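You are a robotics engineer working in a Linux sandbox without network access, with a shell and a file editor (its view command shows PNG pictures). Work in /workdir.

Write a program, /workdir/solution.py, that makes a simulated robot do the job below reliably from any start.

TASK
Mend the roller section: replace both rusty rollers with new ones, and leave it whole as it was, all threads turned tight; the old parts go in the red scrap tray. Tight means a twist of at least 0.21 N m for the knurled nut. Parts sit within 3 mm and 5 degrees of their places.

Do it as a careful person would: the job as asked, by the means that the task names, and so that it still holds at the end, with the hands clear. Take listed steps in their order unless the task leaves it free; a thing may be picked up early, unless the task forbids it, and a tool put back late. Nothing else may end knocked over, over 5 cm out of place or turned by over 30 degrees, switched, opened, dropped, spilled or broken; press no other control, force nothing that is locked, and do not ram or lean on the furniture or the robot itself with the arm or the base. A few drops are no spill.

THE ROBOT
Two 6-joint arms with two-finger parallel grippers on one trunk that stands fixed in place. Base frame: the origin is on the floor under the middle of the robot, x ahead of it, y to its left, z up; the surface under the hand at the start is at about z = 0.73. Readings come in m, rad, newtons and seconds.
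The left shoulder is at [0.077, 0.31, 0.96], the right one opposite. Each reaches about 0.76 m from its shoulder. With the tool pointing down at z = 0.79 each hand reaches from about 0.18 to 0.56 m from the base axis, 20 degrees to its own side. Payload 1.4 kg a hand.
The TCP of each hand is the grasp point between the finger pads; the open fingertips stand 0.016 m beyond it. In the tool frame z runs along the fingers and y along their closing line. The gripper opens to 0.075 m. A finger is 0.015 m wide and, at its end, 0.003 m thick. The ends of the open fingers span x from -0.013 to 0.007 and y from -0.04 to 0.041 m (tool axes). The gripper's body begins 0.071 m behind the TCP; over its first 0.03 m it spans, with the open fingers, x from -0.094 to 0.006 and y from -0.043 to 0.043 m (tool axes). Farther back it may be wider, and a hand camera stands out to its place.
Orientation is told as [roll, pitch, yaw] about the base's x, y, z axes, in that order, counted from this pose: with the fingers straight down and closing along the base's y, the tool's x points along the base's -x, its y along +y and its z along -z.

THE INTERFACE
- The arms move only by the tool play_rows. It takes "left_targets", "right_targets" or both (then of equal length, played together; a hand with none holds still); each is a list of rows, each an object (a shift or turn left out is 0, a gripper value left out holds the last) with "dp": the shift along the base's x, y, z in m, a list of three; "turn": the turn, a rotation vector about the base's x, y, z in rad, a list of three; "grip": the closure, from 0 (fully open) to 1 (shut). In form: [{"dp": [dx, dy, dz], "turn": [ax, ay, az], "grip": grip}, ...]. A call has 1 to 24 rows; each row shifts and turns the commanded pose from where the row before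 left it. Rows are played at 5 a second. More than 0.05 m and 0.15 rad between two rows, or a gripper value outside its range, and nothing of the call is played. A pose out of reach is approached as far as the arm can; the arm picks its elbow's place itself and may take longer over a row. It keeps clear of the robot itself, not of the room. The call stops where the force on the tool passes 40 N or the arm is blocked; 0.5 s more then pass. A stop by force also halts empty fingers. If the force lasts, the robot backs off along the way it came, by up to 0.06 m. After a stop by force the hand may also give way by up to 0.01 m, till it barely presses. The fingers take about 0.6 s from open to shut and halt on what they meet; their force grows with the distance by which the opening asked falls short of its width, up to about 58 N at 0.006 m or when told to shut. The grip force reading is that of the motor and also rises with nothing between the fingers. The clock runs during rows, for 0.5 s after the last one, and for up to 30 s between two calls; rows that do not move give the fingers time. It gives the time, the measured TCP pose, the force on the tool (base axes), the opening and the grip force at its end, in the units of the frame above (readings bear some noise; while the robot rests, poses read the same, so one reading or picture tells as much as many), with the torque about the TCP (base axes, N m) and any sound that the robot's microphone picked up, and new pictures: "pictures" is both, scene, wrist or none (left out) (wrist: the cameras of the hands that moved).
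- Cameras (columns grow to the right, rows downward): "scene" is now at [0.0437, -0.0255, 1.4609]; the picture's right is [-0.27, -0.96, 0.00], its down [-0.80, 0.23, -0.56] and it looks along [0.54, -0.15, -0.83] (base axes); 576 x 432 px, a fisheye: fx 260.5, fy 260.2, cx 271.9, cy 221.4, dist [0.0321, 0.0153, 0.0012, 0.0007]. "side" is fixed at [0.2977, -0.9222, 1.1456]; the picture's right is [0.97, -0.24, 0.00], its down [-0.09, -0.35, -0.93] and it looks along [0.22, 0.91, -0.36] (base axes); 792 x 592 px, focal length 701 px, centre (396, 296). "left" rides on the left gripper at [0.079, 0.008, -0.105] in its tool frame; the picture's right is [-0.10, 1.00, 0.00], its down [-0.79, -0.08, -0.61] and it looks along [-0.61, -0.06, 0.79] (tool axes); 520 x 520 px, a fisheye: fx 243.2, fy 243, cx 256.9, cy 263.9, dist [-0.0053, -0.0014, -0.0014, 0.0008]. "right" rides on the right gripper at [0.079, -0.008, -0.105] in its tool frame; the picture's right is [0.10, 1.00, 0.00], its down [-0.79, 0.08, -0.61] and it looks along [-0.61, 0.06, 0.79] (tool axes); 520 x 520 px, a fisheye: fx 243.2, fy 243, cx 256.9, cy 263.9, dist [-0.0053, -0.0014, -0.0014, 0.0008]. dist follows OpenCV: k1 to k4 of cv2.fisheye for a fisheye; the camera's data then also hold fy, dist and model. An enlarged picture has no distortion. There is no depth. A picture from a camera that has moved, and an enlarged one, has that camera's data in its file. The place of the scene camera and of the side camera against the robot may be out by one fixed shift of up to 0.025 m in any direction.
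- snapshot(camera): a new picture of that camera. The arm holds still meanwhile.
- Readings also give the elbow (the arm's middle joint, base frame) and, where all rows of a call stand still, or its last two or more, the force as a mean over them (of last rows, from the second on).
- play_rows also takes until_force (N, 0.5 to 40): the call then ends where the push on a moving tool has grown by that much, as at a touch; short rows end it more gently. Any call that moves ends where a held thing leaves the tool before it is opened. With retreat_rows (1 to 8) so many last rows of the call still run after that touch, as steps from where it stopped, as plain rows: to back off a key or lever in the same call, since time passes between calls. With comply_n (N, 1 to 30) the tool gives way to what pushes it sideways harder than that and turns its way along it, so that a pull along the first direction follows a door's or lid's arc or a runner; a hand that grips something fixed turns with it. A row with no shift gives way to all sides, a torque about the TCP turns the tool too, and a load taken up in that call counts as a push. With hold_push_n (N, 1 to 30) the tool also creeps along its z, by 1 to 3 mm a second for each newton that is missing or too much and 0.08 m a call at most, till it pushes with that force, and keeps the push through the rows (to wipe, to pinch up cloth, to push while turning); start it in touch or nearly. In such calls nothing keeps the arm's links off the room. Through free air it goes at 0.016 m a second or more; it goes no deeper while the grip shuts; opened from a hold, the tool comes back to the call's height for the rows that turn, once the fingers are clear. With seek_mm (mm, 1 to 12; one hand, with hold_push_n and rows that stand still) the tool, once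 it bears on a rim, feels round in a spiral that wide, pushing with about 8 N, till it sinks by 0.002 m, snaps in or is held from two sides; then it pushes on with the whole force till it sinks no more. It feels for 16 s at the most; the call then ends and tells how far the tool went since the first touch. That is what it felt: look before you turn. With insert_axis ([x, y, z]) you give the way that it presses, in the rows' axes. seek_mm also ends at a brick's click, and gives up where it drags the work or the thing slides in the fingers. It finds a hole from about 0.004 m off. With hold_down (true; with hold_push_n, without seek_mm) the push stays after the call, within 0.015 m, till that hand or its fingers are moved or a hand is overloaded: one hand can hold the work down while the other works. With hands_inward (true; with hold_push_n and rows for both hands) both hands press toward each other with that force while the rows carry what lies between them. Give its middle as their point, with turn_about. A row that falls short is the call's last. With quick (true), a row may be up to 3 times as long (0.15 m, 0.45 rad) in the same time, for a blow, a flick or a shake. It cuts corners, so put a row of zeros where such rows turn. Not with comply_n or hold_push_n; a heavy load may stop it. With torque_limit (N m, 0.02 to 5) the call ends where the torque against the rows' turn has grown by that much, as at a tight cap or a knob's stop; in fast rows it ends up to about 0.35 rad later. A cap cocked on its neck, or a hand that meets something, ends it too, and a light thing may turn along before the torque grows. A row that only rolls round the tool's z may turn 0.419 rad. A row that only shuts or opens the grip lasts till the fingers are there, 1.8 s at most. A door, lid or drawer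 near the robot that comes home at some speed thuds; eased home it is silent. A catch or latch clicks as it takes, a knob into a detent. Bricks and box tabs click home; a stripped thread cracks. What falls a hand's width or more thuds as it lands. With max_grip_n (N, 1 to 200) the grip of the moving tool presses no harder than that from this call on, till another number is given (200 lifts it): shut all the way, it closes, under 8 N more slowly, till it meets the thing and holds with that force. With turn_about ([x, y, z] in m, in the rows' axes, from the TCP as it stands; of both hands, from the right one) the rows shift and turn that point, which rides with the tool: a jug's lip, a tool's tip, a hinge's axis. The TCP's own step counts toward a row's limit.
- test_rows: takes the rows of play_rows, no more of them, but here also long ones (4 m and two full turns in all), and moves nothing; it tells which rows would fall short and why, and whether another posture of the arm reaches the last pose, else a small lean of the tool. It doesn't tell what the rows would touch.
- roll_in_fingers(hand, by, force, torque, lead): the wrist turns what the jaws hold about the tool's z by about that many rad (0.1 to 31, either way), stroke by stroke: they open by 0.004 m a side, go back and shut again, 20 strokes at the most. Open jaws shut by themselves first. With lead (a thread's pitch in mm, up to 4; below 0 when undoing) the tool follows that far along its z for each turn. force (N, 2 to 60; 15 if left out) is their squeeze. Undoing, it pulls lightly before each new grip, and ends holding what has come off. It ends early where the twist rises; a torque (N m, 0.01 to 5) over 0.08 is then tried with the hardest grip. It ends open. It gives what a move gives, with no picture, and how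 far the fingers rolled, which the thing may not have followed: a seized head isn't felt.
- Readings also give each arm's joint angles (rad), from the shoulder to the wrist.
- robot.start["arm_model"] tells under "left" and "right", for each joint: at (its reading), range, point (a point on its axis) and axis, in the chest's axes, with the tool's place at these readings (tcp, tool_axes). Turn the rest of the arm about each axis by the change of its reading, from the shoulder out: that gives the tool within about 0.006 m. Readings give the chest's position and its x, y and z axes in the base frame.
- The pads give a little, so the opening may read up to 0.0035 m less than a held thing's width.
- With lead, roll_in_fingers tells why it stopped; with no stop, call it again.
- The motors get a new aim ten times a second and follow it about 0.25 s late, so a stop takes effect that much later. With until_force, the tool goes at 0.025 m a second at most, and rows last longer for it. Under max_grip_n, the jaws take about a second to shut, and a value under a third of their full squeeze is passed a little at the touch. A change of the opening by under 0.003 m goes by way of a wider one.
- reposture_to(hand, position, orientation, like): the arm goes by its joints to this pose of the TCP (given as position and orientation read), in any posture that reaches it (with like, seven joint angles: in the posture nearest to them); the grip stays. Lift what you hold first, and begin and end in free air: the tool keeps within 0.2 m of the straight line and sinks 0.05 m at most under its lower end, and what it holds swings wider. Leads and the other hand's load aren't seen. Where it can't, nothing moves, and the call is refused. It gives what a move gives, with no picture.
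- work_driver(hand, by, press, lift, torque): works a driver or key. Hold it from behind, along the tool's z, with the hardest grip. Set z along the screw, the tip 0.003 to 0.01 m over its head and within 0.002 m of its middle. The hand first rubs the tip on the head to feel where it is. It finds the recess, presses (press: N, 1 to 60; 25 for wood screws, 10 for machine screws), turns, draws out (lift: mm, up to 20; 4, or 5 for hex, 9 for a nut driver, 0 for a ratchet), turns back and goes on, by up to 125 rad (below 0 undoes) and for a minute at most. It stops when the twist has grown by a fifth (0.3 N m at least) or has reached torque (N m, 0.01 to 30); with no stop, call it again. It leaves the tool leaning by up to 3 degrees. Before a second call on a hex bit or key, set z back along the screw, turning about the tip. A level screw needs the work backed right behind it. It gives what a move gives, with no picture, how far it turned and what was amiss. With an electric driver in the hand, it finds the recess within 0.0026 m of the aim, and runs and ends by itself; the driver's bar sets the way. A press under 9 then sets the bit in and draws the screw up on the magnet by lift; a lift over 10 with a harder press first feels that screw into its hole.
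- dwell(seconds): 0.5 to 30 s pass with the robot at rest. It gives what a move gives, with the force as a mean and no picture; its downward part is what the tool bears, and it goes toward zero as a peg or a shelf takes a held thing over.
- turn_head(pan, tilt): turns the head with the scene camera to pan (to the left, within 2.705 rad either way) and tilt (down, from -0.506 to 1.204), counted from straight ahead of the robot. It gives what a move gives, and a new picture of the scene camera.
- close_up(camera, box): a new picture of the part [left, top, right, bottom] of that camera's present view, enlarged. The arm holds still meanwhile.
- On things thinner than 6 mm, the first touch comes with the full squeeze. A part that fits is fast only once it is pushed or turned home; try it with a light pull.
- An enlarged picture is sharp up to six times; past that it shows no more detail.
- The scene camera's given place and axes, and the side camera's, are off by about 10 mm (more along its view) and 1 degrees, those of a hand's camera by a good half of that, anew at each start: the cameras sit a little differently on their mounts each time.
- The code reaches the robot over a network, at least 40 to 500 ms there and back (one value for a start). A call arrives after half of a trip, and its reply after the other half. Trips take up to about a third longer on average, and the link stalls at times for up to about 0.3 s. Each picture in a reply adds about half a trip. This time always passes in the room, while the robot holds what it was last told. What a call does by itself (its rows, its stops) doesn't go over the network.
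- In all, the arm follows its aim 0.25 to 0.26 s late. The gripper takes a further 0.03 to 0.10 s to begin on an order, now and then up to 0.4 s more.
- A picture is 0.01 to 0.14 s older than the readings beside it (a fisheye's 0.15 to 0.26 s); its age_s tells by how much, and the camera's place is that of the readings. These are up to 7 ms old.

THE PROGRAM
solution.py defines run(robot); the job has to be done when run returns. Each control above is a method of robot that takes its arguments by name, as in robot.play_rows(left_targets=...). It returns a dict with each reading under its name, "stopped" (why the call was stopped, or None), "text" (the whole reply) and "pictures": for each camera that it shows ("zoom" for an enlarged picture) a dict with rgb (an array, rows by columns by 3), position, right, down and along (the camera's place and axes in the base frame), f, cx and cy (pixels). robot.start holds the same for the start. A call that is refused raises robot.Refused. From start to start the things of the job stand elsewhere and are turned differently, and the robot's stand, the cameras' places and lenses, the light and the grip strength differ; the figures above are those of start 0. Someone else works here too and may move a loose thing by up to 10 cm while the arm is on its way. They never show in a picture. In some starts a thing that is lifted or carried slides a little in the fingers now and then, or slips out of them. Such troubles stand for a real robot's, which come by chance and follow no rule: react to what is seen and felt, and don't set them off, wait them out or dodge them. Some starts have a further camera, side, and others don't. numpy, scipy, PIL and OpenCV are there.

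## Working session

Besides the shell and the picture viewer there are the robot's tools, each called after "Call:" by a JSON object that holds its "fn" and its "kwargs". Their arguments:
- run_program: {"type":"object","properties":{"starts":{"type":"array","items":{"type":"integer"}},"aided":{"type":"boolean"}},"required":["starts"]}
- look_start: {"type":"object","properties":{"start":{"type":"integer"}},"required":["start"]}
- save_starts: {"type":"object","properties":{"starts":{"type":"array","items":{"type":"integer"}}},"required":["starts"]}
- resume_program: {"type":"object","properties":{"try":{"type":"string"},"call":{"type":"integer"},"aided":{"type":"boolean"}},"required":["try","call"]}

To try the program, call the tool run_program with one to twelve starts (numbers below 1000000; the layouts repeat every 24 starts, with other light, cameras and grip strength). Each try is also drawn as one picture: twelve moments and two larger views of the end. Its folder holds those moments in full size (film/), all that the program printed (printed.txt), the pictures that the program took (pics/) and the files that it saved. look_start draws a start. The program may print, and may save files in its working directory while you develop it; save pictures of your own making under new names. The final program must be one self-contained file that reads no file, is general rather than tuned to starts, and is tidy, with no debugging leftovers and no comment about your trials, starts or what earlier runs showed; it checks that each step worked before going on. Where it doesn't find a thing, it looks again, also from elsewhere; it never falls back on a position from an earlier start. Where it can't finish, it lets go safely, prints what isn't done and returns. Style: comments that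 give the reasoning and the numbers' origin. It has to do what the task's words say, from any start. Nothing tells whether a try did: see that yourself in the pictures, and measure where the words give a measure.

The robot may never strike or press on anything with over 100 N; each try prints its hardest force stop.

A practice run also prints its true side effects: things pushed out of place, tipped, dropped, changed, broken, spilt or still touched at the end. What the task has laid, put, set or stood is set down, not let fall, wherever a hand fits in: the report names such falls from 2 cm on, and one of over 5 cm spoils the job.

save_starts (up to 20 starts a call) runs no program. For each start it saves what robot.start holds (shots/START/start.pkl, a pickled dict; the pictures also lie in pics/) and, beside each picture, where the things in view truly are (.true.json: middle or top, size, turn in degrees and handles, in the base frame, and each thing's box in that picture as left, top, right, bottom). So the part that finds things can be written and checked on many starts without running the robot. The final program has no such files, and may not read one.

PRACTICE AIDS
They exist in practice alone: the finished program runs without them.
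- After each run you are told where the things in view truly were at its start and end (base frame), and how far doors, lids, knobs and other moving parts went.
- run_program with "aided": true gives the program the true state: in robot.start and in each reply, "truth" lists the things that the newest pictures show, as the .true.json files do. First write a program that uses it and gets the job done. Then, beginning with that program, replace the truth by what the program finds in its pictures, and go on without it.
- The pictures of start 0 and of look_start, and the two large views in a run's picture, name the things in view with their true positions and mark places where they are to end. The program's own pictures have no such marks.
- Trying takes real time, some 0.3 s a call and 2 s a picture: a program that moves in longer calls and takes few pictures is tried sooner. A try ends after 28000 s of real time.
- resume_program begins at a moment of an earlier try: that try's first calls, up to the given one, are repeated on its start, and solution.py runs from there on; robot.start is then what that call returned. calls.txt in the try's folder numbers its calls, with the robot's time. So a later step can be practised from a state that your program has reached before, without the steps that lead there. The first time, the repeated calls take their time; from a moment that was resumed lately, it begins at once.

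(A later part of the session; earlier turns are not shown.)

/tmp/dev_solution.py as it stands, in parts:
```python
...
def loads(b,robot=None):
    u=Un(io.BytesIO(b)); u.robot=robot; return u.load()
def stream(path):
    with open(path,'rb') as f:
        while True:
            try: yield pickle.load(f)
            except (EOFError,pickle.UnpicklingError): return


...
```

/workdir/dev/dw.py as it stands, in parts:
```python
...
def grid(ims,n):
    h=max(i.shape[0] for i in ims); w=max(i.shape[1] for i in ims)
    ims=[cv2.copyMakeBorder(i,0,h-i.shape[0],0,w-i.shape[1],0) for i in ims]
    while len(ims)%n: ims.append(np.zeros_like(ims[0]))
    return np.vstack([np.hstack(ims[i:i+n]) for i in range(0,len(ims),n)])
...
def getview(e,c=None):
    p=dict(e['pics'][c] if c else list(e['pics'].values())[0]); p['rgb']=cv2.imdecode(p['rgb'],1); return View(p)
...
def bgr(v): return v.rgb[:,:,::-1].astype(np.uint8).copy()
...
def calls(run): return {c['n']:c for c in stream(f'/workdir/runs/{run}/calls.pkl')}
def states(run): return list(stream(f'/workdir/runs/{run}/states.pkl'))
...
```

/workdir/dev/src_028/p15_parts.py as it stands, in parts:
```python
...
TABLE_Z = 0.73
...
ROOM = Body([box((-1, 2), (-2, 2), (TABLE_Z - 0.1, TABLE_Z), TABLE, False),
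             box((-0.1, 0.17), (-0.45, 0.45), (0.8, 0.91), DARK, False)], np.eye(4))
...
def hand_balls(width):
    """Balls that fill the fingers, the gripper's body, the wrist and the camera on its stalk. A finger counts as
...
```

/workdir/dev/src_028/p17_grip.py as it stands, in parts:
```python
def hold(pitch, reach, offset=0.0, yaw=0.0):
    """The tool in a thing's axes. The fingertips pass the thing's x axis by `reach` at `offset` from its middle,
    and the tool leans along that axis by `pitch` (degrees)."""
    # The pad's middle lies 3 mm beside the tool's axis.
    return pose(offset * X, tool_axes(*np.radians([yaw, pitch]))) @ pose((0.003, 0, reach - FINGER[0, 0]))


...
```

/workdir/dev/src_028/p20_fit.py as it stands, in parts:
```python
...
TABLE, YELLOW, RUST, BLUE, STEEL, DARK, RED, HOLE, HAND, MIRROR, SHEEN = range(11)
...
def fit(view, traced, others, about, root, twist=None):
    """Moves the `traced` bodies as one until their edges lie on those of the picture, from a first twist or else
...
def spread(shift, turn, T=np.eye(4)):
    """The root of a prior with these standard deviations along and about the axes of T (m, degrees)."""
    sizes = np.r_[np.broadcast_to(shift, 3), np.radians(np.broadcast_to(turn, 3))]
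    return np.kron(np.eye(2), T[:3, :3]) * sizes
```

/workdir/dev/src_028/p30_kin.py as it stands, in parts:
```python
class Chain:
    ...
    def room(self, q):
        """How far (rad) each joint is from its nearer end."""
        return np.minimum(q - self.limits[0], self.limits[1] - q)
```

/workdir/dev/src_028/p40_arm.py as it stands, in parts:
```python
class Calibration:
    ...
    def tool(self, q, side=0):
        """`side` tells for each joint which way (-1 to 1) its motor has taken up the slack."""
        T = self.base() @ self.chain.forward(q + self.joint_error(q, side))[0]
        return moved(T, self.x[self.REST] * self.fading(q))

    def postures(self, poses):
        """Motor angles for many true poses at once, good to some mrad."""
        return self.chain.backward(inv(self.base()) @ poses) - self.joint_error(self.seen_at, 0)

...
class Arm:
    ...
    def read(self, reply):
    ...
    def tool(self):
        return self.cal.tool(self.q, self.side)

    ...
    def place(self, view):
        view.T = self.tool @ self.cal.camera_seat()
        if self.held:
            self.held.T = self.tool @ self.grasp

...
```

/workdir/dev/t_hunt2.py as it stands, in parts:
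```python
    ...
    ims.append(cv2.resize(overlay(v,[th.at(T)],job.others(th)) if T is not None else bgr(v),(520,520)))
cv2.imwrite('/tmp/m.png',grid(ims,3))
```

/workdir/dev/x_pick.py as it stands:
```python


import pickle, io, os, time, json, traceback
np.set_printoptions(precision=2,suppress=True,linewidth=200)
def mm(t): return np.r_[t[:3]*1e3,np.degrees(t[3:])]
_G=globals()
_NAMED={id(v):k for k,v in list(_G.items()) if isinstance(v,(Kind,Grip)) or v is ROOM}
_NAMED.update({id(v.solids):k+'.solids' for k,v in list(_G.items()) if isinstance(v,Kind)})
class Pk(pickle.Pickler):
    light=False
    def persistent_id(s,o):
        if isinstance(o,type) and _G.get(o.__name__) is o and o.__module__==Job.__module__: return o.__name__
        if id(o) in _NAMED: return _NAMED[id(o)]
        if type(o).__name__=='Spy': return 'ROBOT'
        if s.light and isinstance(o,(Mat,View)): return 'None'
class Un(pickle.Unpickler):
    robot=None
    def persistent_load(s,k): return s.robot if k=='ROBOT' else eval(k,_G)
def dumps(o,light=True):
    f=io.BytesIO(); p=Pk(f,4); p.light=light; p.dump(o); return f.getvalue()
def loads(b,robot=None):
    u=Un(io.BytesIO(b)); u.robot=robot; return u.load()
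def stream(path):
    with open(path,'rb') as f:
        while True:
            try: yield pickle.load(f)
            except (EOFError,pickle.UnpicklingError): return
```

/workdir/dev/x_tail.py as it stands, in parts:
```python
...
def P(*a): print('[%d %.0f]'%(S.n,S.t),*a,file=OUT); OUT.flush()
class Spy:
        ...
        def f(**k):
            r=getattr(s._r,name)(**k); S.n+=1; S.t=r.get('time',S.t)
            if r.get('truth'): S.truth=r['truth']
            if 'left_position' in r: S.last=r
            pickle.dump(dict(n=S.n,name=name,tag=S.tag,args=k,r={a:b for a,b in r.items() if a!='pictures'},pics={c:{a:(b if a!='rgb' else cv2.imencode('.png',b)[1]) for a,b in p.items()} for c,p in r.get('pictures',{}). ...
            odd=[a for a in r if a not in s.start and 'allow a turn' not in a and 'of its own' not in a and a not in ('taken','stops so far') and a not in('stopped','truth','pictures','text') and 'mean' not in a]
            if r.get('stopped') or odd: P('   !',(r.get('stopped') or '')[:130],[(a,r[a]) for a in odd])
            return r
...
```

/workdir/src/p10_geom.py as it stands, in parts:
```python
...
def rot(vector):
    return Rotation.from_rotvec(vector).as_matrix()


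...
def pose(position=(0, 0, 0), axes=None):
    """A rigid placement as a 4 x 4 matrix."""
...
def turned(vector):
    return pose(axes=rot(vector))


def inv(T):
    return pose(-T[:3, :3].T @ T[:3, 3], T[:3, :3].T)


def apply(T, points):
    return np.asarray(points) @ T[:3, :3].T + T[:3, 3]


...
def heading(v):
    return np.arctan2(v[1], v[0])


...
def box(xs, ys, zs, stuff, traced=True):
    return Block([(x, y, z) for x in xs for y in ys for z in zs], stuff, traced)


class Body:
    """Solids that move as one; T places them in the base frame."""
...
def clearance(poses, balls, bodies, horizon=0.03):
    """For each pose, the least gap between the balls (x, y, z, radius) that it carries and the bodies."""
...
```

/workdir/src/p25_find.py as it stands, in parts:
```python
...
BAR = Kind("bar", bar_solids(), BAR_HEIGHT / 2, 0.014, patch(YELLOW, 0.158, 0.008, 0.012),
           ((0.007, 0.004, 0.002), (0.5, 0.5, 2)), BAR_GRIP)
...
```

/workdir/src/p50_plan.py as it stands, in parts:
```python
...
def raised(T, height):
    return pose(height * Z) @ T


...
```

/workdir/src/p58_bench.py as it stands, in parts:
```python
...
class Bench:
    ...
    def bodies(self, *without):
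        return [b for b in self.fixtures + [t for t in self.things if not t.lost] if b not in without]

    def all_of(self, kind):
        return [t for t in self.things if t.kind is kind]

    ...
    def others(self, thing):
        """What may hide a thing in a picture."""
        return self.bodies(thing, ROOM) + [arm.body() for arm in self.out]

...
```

```bash
cd /workdir; cat src/p30_kin.py; grep -h TRIAL runs/028_start76/out.txt runs/028_start52/out.txt | cut -c1-230 | sed 's/  */ /g' | head -12; cat > /tmp/t4.py <<'EOF'
exec(open('/workdir/dev/dw.py').read())
job=loads(list(stream('/workdir/runs/029_start148/check.pkl'))[-1]['job']); arm=job.arms[0]; bar=job.all_of(BAR)[1]
print(arm.chain.limits)
for off in (0,-0.07):
  for pitch in (0,12,24,32,38,44,50):
    o=[]
    for roll in (12.5,15,17.5,20,22.5,25):
        best=None
        for yaw in (0,180):
            for s in (-1,1):
                T=bar.home@turned(X*np.radians(roll*s))@hold(pitch,0.002-pitch/8000,off,yaw); q=arm.cal.postures(np.array([T,raised(T,0.042)])); r=arm.chain.room(q).min(0)
                if best is None or r.min()>best.min(): best=r
        o.append('%.2f(%d)'%(best.min(),best.argmin()))
    print(off,pitch,*o)
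EOF
python3 /tmp/t4.py
```

```text
class Chain:
    """The joints of one arm, from robot.start["arm_model"]: one about the vertical, three that pitch in the
    arm's plane, and two that cross in the wrist."""

    def __init__(self, model, chest):
        self.used = [i for i, (low, high) in enumerate(model["range"]) if high > low]
        self.at, self.range, points, axes = (np.array(model[k], float)[self.used]
                                             for k in ("at", "range", "point", "axis"))
        self.points, self.axes = apply(chest, points), unit(axes) @ chest[:3, :3].T
        self.cross = np.array([np.cross(np.eye(3), a) for a in self.axes])
        self.tool = chest @ pose(model["tcp"], Rotation.from_matrix(np.transpose(model["tool_axes"])).as_matrix())
        self.upright, J, points = self.forward(np.zeros(6))
        self.upright_axes = J[3:].T
        wrist = points[4] + J[3:, 4] * ((points[5] - points[4]) @ J[3:, 4])
        self.wrist = apply(inv(self.upright), wrist)
        # In the arm's plane a point is a complex number, up + 1j * out, so that pitching multiplies it.
        self.base = points[0]
        self.links = np.diff([(p - self.base) @ (1j, 0, 1) for p in (self.base, *points[1:4], wrist)])
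        self.straight = np.angle(self.links[1] / self.links[2])
        # The elbow's end is where it is nearly straight; the other joints stay a little inside their ranges.
        self.limits = self.range.T + np.array([[0.01], [-0.01]])
        self.limits[0, 2] = self.straight + 0.15

    def forward(self, q):
        """The tool's pose, its twist for each joint, and a point on each joint's axis."""
        angle = (q - self.at)[:, None, None]
        turns = np.eye(3) + np.sin(angle) * self.cross + (1 - np.cos(angle)) * (self.cross @ self.cross)
        R, t = np.eye(3), np.zeros(3)
        points, axes = np.empty((6, 3)), np.empty((6, 3))
        for i in range(6):
            points[i], axes[i] = R @ self.points[i] + t, R @ self.axes[i]
            R = R @ turns[i]
            t = points[i] - R @ self.points[i]
        T = pose(t, R) @ self.tool
        return T, np.vstack([np.cross(axes, T[:3, 3] - points).T, axes.T]), points

    def backward(self, poses):
        """The angles, with the elbow up, for many poses; one that is too far gives a straight elbow."""
        wrist = poses[:, :3, :3] @ self.wrist + poses[:, :3, 3] - self.base
        swing = np.arctan2(wrist[:, 1], wrist[:, 0])
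        R = rot(-swing[:, None] * Z) @ poses[:, :3, :3]
        pitch = np.arctan2(R[:, 0, 2], R[:, 2, 2]) % (2 * np.pi)
        q5 = np.arccos(np.clip(R[:, :, 2] @ self.upright[:3, 2], -1, 1))
        rest = rot(-q5[:, None] * self.upright_axes[4]) @ rot(-pitch[:, None] * Y) @ R @ self.upright[:3, :3].T
        start, upper, lower, last = self.links
        span = wrist[:, 2] + 1j * np.hypot(wrist[:, 0], wrist[:, 1]) - start - last * np.exp(1j * pitch)
        cos = (np.abs(span) ** 2 - abs(upper) ** 2 - abs(lower) ** 2) / (2 * abs(upper) * abs(lower))
        q3 = self.straight + np.arccos(np.clip(cos, -1, 1))
        q2 = np.angle(span / (upper + lower * np.exp(1j * q3)))
        return np.column_stack([swing * self.upright_axes[0, 2], q2, q3, pitch - q2 - q3, q5,
                                rotvec(rest) @ self.upright_axes[5]])

    def room(self, q):
        """How far (rad) each joint is from its nearer end."""
        return np.minimum(q - self.limits[0], self.limits[1] - q)
[136 464] TRIAL 15 0 5 FAIL at x-1 z-0.5 w36.0 F-5,2 | shut x0 z0.8 w18.8 F1,1 | up x-0 z4.9 w17.6 F14,-8 | up x-1 z18.6 w16.7 F13,-9
[156 518] TRIAL 200 4 6 room 0.39 at x-1 z-0.8 w36.0 F-6,1 | shut x1 z1.6 w17.6 F-3,-0 | up x0 z4.7 w17.1 F9,-8 | up x1 z8.7 w16.6 F7,-12 | up x-3 z51.5 w15.5 F-2,-5 [(0.836, -90.0, 11)]
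[222 663] TRIAL 40 6 6 room 0.39 at x-0 z-0.5 w36.4 F1,1 | shut x1 z1.0 w18.3 F4,1 | up x1 z4.6 w17.3 F13,-7 | up x1 z7.9 w16.8 F10,-11 | up x-1 z49.1 w15.3 F-1,-4 [(0.834, -92.0, 15)]
[279 778] TRIAL 12 6 3 FAIL at x0 z-0.1 w36.2 F-0,1 | shut x1 z1.1 w18.8 F1,2 | up x1 z6.4 w17.5 F10,-9 | up x1 z21.2 w16.9 F4,-7
[297 830] TRIAL 25 8 0 room 0.38 at x-0 z0.4 w36.1 F-0,1 | shut x1 z2.3 w18.2 F2,1 | up x4 z3.8 w17.8 F-0,-11 | up x5 z5.5 w17.3 F2,-13 | up x5 z11.9 w16.6 F-1,-8 | up x14 z77.1 w15.6 F3,-2 [(0.859, -89.0, 18)]
[344 932] TRIAL 15 4 0 room 0.37 at x0 z0.8 w35.8 F1,0 | shut x1 z1.6 w18.7 F-3,2 | up x1 z8.2 w17.0 F2,-9 | up x0 z30.5 w16.3 F-1,-5 | up x0 z34.3 w15.9 F-6,-3 | up x4 z53.9 w15.8 F1,-4 [(0.834, -92.0, 17)]
[387 1018] TRIAL 9 3 4 FAIL at x-0 z-0.5 w35.5 F-0,2 | shut x0 z0.5 w19.5 F-0,1 | up x-0 z14.0 w17.0 F-1,-6
[407 1074] TRIAL 15 4 5 room 0.37 at x0 z0.0 w35.9 F-7,1 | shut x2 z2.0 w18.8 F-3,1 | up x1 z6.2 w17.2 F3,-6 | up x-1 z27.9 w16.4 F-1,-8 | up x3 z62.6 w16.0 F-3,-3 [(0.843, -96.0, 20)]
[410 1078] TRIAL 15 4 5 FAIL at x0 z0.0 w35.9 F-7,1 | shut x2 z2.0 w18.8 F-3,1 | up x1 z6.2 w17.2 F3,-6 | up x-1 z27.9 w16.4 F-1,-8 | up x3 z62.6 w16.0 F-3,-3
[430 1150] TRIAL 25 4 5 room 0.37 at x-0 z0.5 w36.4 F0,2 | shut x3 z2.0 w12.5 F4,-0 | up x3 z4.0 w11.7 F9,-9 | up x4 z6.7 w11.2 F5,-14 | up x5 z10.5 w9.5 F-0,-22 | up x15 z28.7 w7.6 F4,-16 [(0.738, -90.0, 90)]
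[135 472] TRIAL 9 3 4 FAIL at x-1 z1.0 w35.9 F-2,1 | shut x1 z2.1 w18.9 F2,0 | up x1 z6.9 w17.4 F12,-7 | up x1 z22.4 w16.5 F8,-7
[157 546] TRIAL 200 4 6 room 0.40 at x-0 z-0.7 w36.1 F-1,2 | shut x1 z1.5 w17.5 F1,0 | up x1 z4.9 w16.9 F14,-8 | up x1 z8.2 w16.6 F11,-12 | up x2 z19.3 w15.9 F7,-13 | up x-5 z45.0 w15.4 F3,-4 [(0.825, -90.0, 6)]
[[-2.57 -1.53  0.39 -1.53  0.04 -2.05]
 [ 3.01  2.05  3.04  1.53  3.1   2.05]]
0 0 -0.15(2) -0.15(2) -0.15(2) 0.20(2) 0.21(5) 0.21(5)
0 12 -0.15(2) -0.15(2) -0.15(2) -0.01(2) 0.28(2) 0.45(2)
0 24 -0.15(2) -0.15(2) 0.07(2) 0.32(2) 0.48(2) 0.60(2)
0 32 -0.15(2) -0.15(2) 0.22(2) 0.40(2) 0.54(2) 0.65(2)
0 38 -0.15(2) -0.03(2) 0.27(2) 0.44(2) 0.56(2) 0.67(2)
0 44 -0.15(2) 0.04(2) 0.29(2) 0.45(2) 0.57(2) 0.67(2)
0 50 -0.15(2) 0.05(2) 0.29(2) 0.43(2) 0.55(2) 0.65(2)
-0.07 0 -0.15(2) -0.15(2) 0.21(2) 0.33(5) 0.34(2) 0.49(2)
-0.07 12 -0.15(2) -0.15(2) 0.14(2) 0.36(2) 0.51(2) 0.63(2)
-0.07 24 -0.15(2) -0.15(2) 0.27(2) 0.44(2) 0.57(2) 0.64(5)
-0.07 32 -0.15(2) -0.03(2) 0.28(2) 0.45(2) 0.58(2) 0.59(5)
-0.07 38 -0.15(2) -0.15(2) 0.26(2) 0.43(2) 0.56(2) 0.56(5)
-0.07 44 -0.15(2) -0.15(2) 0.20(2) 0.38(2) 0.51(2) 0.52(5)
-0.07 50 -0.15(2) -0.15(2) 0.06(2) 0.29(2) 0.44(2) 0.47(5)
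```

```bash
cd /workdir; cat > /tmp/t5.py <<'EOF'
exec(open('/workdir/dev/dw.py').read())
ims=[]
for run,ns in (('029_start100',(115,118,129)),('029_start124',(110,113,121))):
    C=calls(run)
    for n in ns:
        v=getview(C[n]); im=bgr(v); cv2.putText(im,'%s %d'%(run[-3:],n),(5,20),0,0.7,(0,255,255),2); ims.append(cv2.resize(im,None,fx=0.8,fy=0.8))
    st=[s for s in states(run) if s['n']==ns[2] and s['what']=='grasp'][0]; job=loads(st['job']); arm=job.arms[0]
    T=raised(arm.tool,-0.0172); b=hand_balls(0.04); P=apply(T,b[:,:3]); print('lowest',((P[:,2]-b[:,3]-TABLE_Z)*1e3).round(1)[np.argsort(P[:,2]-b[:,3])[:6]],b[np.argsort(P[:,2]-b[:,3])[:6]].round(3).tolist(),arm.q,T[:3,2])
    print([(getattr(getattr(o,'kind',None),'name','fix'),round(clearance(T[None],b,[o])[0]*1e3,1)) for o in job.bodies(arm.held)])
cv2.imwrite('/tmp/m.png',grid(ims,3))
EOF
python3 /tmp/t5.py
```

```text
lowest [3.9 4.4 6.4 7.  7.6 8.1] [[0.003, -0.022, 0.014, 0.002], [0.003, 0.022, 0.014, 0.002], [-0.001, -0.022, 0.014, 0.002], [-0.001, 0.022, 0.014, 0.002], [0.003, -0.022, 0.009, 0.002], [0.003, 0.022, 0.009, 0.002]] [-0.53  0.43  2.37  0.2   0.86 -1.19] [ 0.46  0.49 -0.74]
[('fix', np.float64(3.9)), ('fix', np.float64(30.0)), ('fix', np.float64(30.0)), ('new roller', np.float64(30.0)), ('rusty roller', np.float64(30.0)), ('new roller', np.float64(30.0)), ('rusty roller', np.float64(30.0)), ('bar', np.float64(30.0)), ('bar', np.float64(30.0)), ('nut', np.float64(30.0)), ('scrap tray', np.float64(14.3)), ('cradle', np.float64(30.0)), ('new roller', np.float64(30.0)), ('new roller', np.float64(30.0))]
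lowest [2.2 2.6 4.8 5.2 5.9 6.3] [[0.003, -0.022, 0.014, 0.002], [0.003, 0.022, 0.014, 0.002], [-0.001, -0.022, 0.014, 0.002], [-0.001, 0.022, 0.014, 0.002], [0.003, -0.022, 0.009, 0.002], [0.003, 0.022, 0.009, 0.002]] [-0.52  0.42  2.4   0.18  0.86 -1.2 ] [ 0.46  0.49 -0.74]
[('fix', np.float64(2.2)), ('fix', np.float64(30.0)), ('fix', np.float64(30.0)), ('new roller', np.float64(30.0)), ('rusty roller', np.float64(30.0)), ('new roller', np.float64(30.0)), ('rusty roller', np.float64(30.0)), ('bar', np.float64(30.0)), ('bar', np.float64(30.0)), ('nut', np.float64(30.0)), ('scrap tray', np.float64(14.9)), ('cradle', np.float64(30.0)), ('new roller', np.float64(30.0)), ('new roller', np.float64(30.0))]
```

View /tmp/m.png

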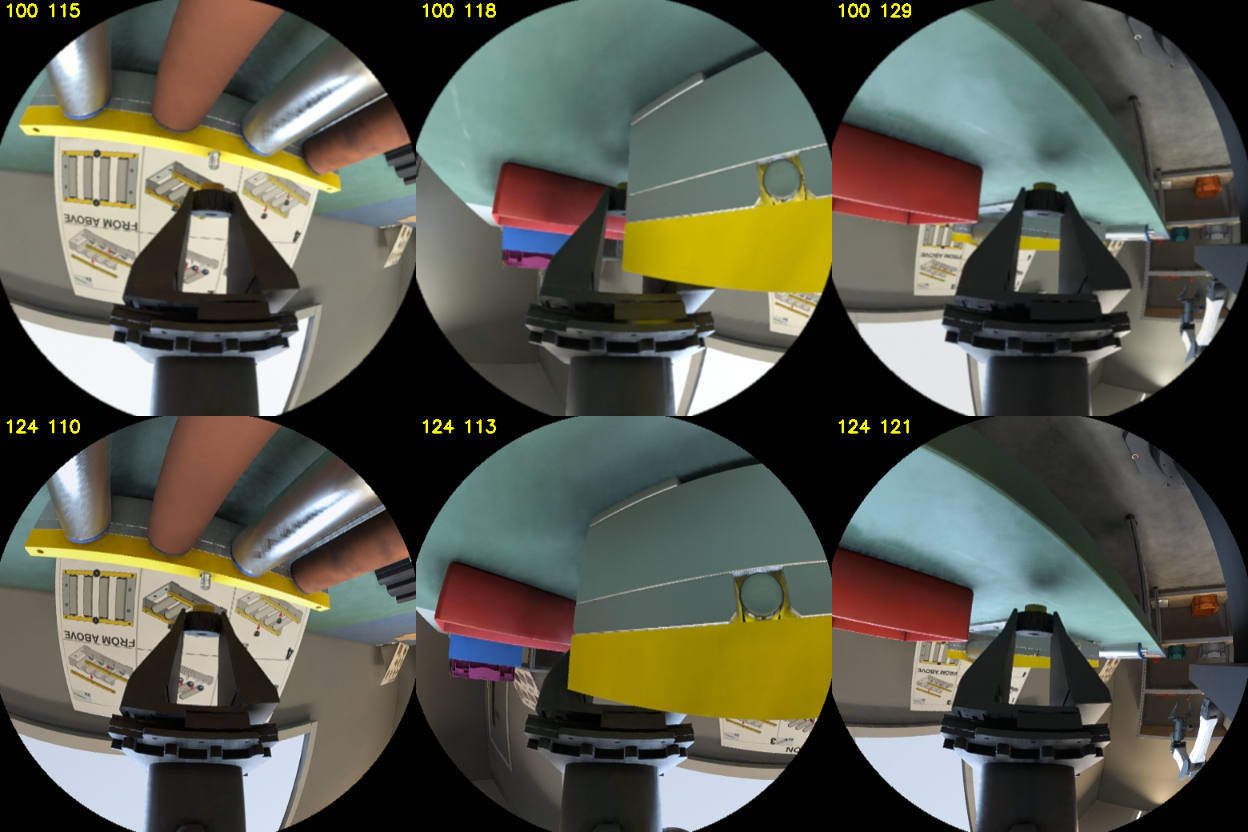

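```bash
cd /workdir; cat > /tmp/t6.py <<'EOF'
exec(open('/workdir/dev/dw.py').read())
st=[s for s in states('029_start100') if s['n']==118 and s['what']=='grasp'][0]; job=loads(st['job']); arm=job.arms[0]
for dz in (0,-0.0102,-0.0157):
    b=hand_balls(0.03); g=np.array([clearance(raised(arm.tool,dz)[None],x[None],job.bodies(arm.held,ROOM))[0] for x in b]); i=np.argsort(g)[:3]; print(dz,(g[i]*1e3).round(1),b[i].round(3).tolist())
SIDE=[box((-0.16,0.16),(-0.009,0.009),(-0.008,0.008),YELLOW)]
rows=[]
for d in sorted(glob.glob('/workdir/runs/029_*')+glob.glob('/workdir/runs/028_start7*')):
    run=os.path.basename(d); C=None; F=list(stream(d+'/check.pkl'))[-1]['F']; k=0
    for s in states(run):
        if s['what']!='located' or F is None: continue
        try: job=loads(s['job'])
        except Exception: break
        arm=[a for a in job.arms if a.name==s['arm']][0]
        for b in job.things[4:6]:
            if b.seated or b.lost or b.T[2,3]>0.75 or np.linalg.norm(b.T[:3,3]-arm.tool[:3,3])>0.13: continue
            C=C or calls(run); c=C[s['n']]; W=job.frame.T@inv(F)
            tr=[t for t in c['r'].get('truth',[]) if t['name']=='guide bar' and np.linalg.norm(apply(W,t['centre'])-b.T[:3,3])<0.03]
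            if not tr or k>9: continue
            k+=1; v=getview(c); arm.place(v); job.out=[arm]; o=[]
            T0=pose((*b.T[:2,3],0.7385),rot(Z*heading(b.T[:3,0])))
            for sol in (BAR.solids,SIDE):
                root=np.hstack([spread(*BAR.doubt,T0),spread((0.003,0.003,0.0005),0)[:,:3]])
                m,sh,_=fit(v,[Body(sol,T0)],job.others(b),T0[:3,3],root); e=apply(inv(m@T0),apply(W,tr[0]['centre']))*1e3; o+=[sh,*e]
            rows.append((45<tr[0]['tilt']<135,run[-3:],s['n'],o))
for side in (False,True):
    R=np.array([r[3] for r in rows if r[0]==side]); print('side',side,len(R)); 
    print(' upright model',np.sort(R[:,0])[::max(1,len(R)//14)].round(2),'err',np.abs(R[:,1:4]).mean(0)); print(' side model',np.sort(R[:,4])[::max(1,len(R)//14)].round(2),'err',np.abs(R[:,5:]).mean(0)); print(' diff',np.sort(R[:,4]-R[:,0]).round(2))
EOF
python3 /tmp/t6.py
```

```text
0 [ 6.2 10.1 10.1] [[-0.005, 0.027, -0.062, 0.012], [-0.003, 0.025, -0.05, 0.01], [-0.005, -0.027, -0.062, 0.012]]
-0.0102 [6.2 8.6 8.9] [[-0.005, 0.027, -0.062, 0.012], [-0.009, 0.0, -0.086, 0.017], [-0.009, 0.036, -0.086, 0.017]]
-0.0157 [3.1 3.4 6.2] [[-0.009, 0.0, -0.086, 0.017], [-0.009, 0.036, -0.086, 0.017], [-0.005, 0.027, -0.062, 0.012]]
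side False 34
 upright model [0.75 0.75 0.76 0.79 0.8  0.81 0.85 0.87 0.9  0.92 0.94 0.95 0.97 0.98 1.   1.   1.  ] err [0.62 1.   0.51]
 side model [0.37 0.43 0.48 0.53 0.64 0.64 0.64 0.66 0.7  0.71 0.74 0.82 0.85 0.85 0.87 0.89 0.94] err [1.89 1.22 2.41]
 diff [-0.63 -0.52 -0.49 -0.47 -0.38 -0.36 -0.34 -0.34 -0.34 -0.34 -0.32 -0.3  -0.27 -0.27 -0.26 -0.23 -0.23 -0.22 -0.21 -0.19 -0.15 -0.14 -0.11 -0.06 -0.01  0.04  0.09  0.09  0.09  0.09  0.1   0.1   0.11
  0.19]
side True 37
 upright model [0.27 0.3  0.33 0.35 0.37 0.39 0.41 0.43 0.46 0.46 0.47 0.49 0.52 0.53 0.55 0.57 0.58 0.59 0.64] err [5.97 1.1  3.  ]
 side model [0.59 0.76 0.81 0.87 0.95 0.96 0.99 1.   1.   1.   1.   1.   1.   1.   1.   1.   1.   1.   1.  ] err [3.73 0.84 0.82]
 diff [0.15 0.18 0.19 0.24 0.24 0.35 0.38 0.38 0.41 0.42 0.44 0.45 0.46 0.47 0.48 0.48 0.5  0.53 0.53 0.53 0.53 0.54 0.54 0.54 0.55 0.57 0.57 0.59 0.61 0.61 0.62 0.63 0.66 0.66 0.68 0.69 0.73]
```

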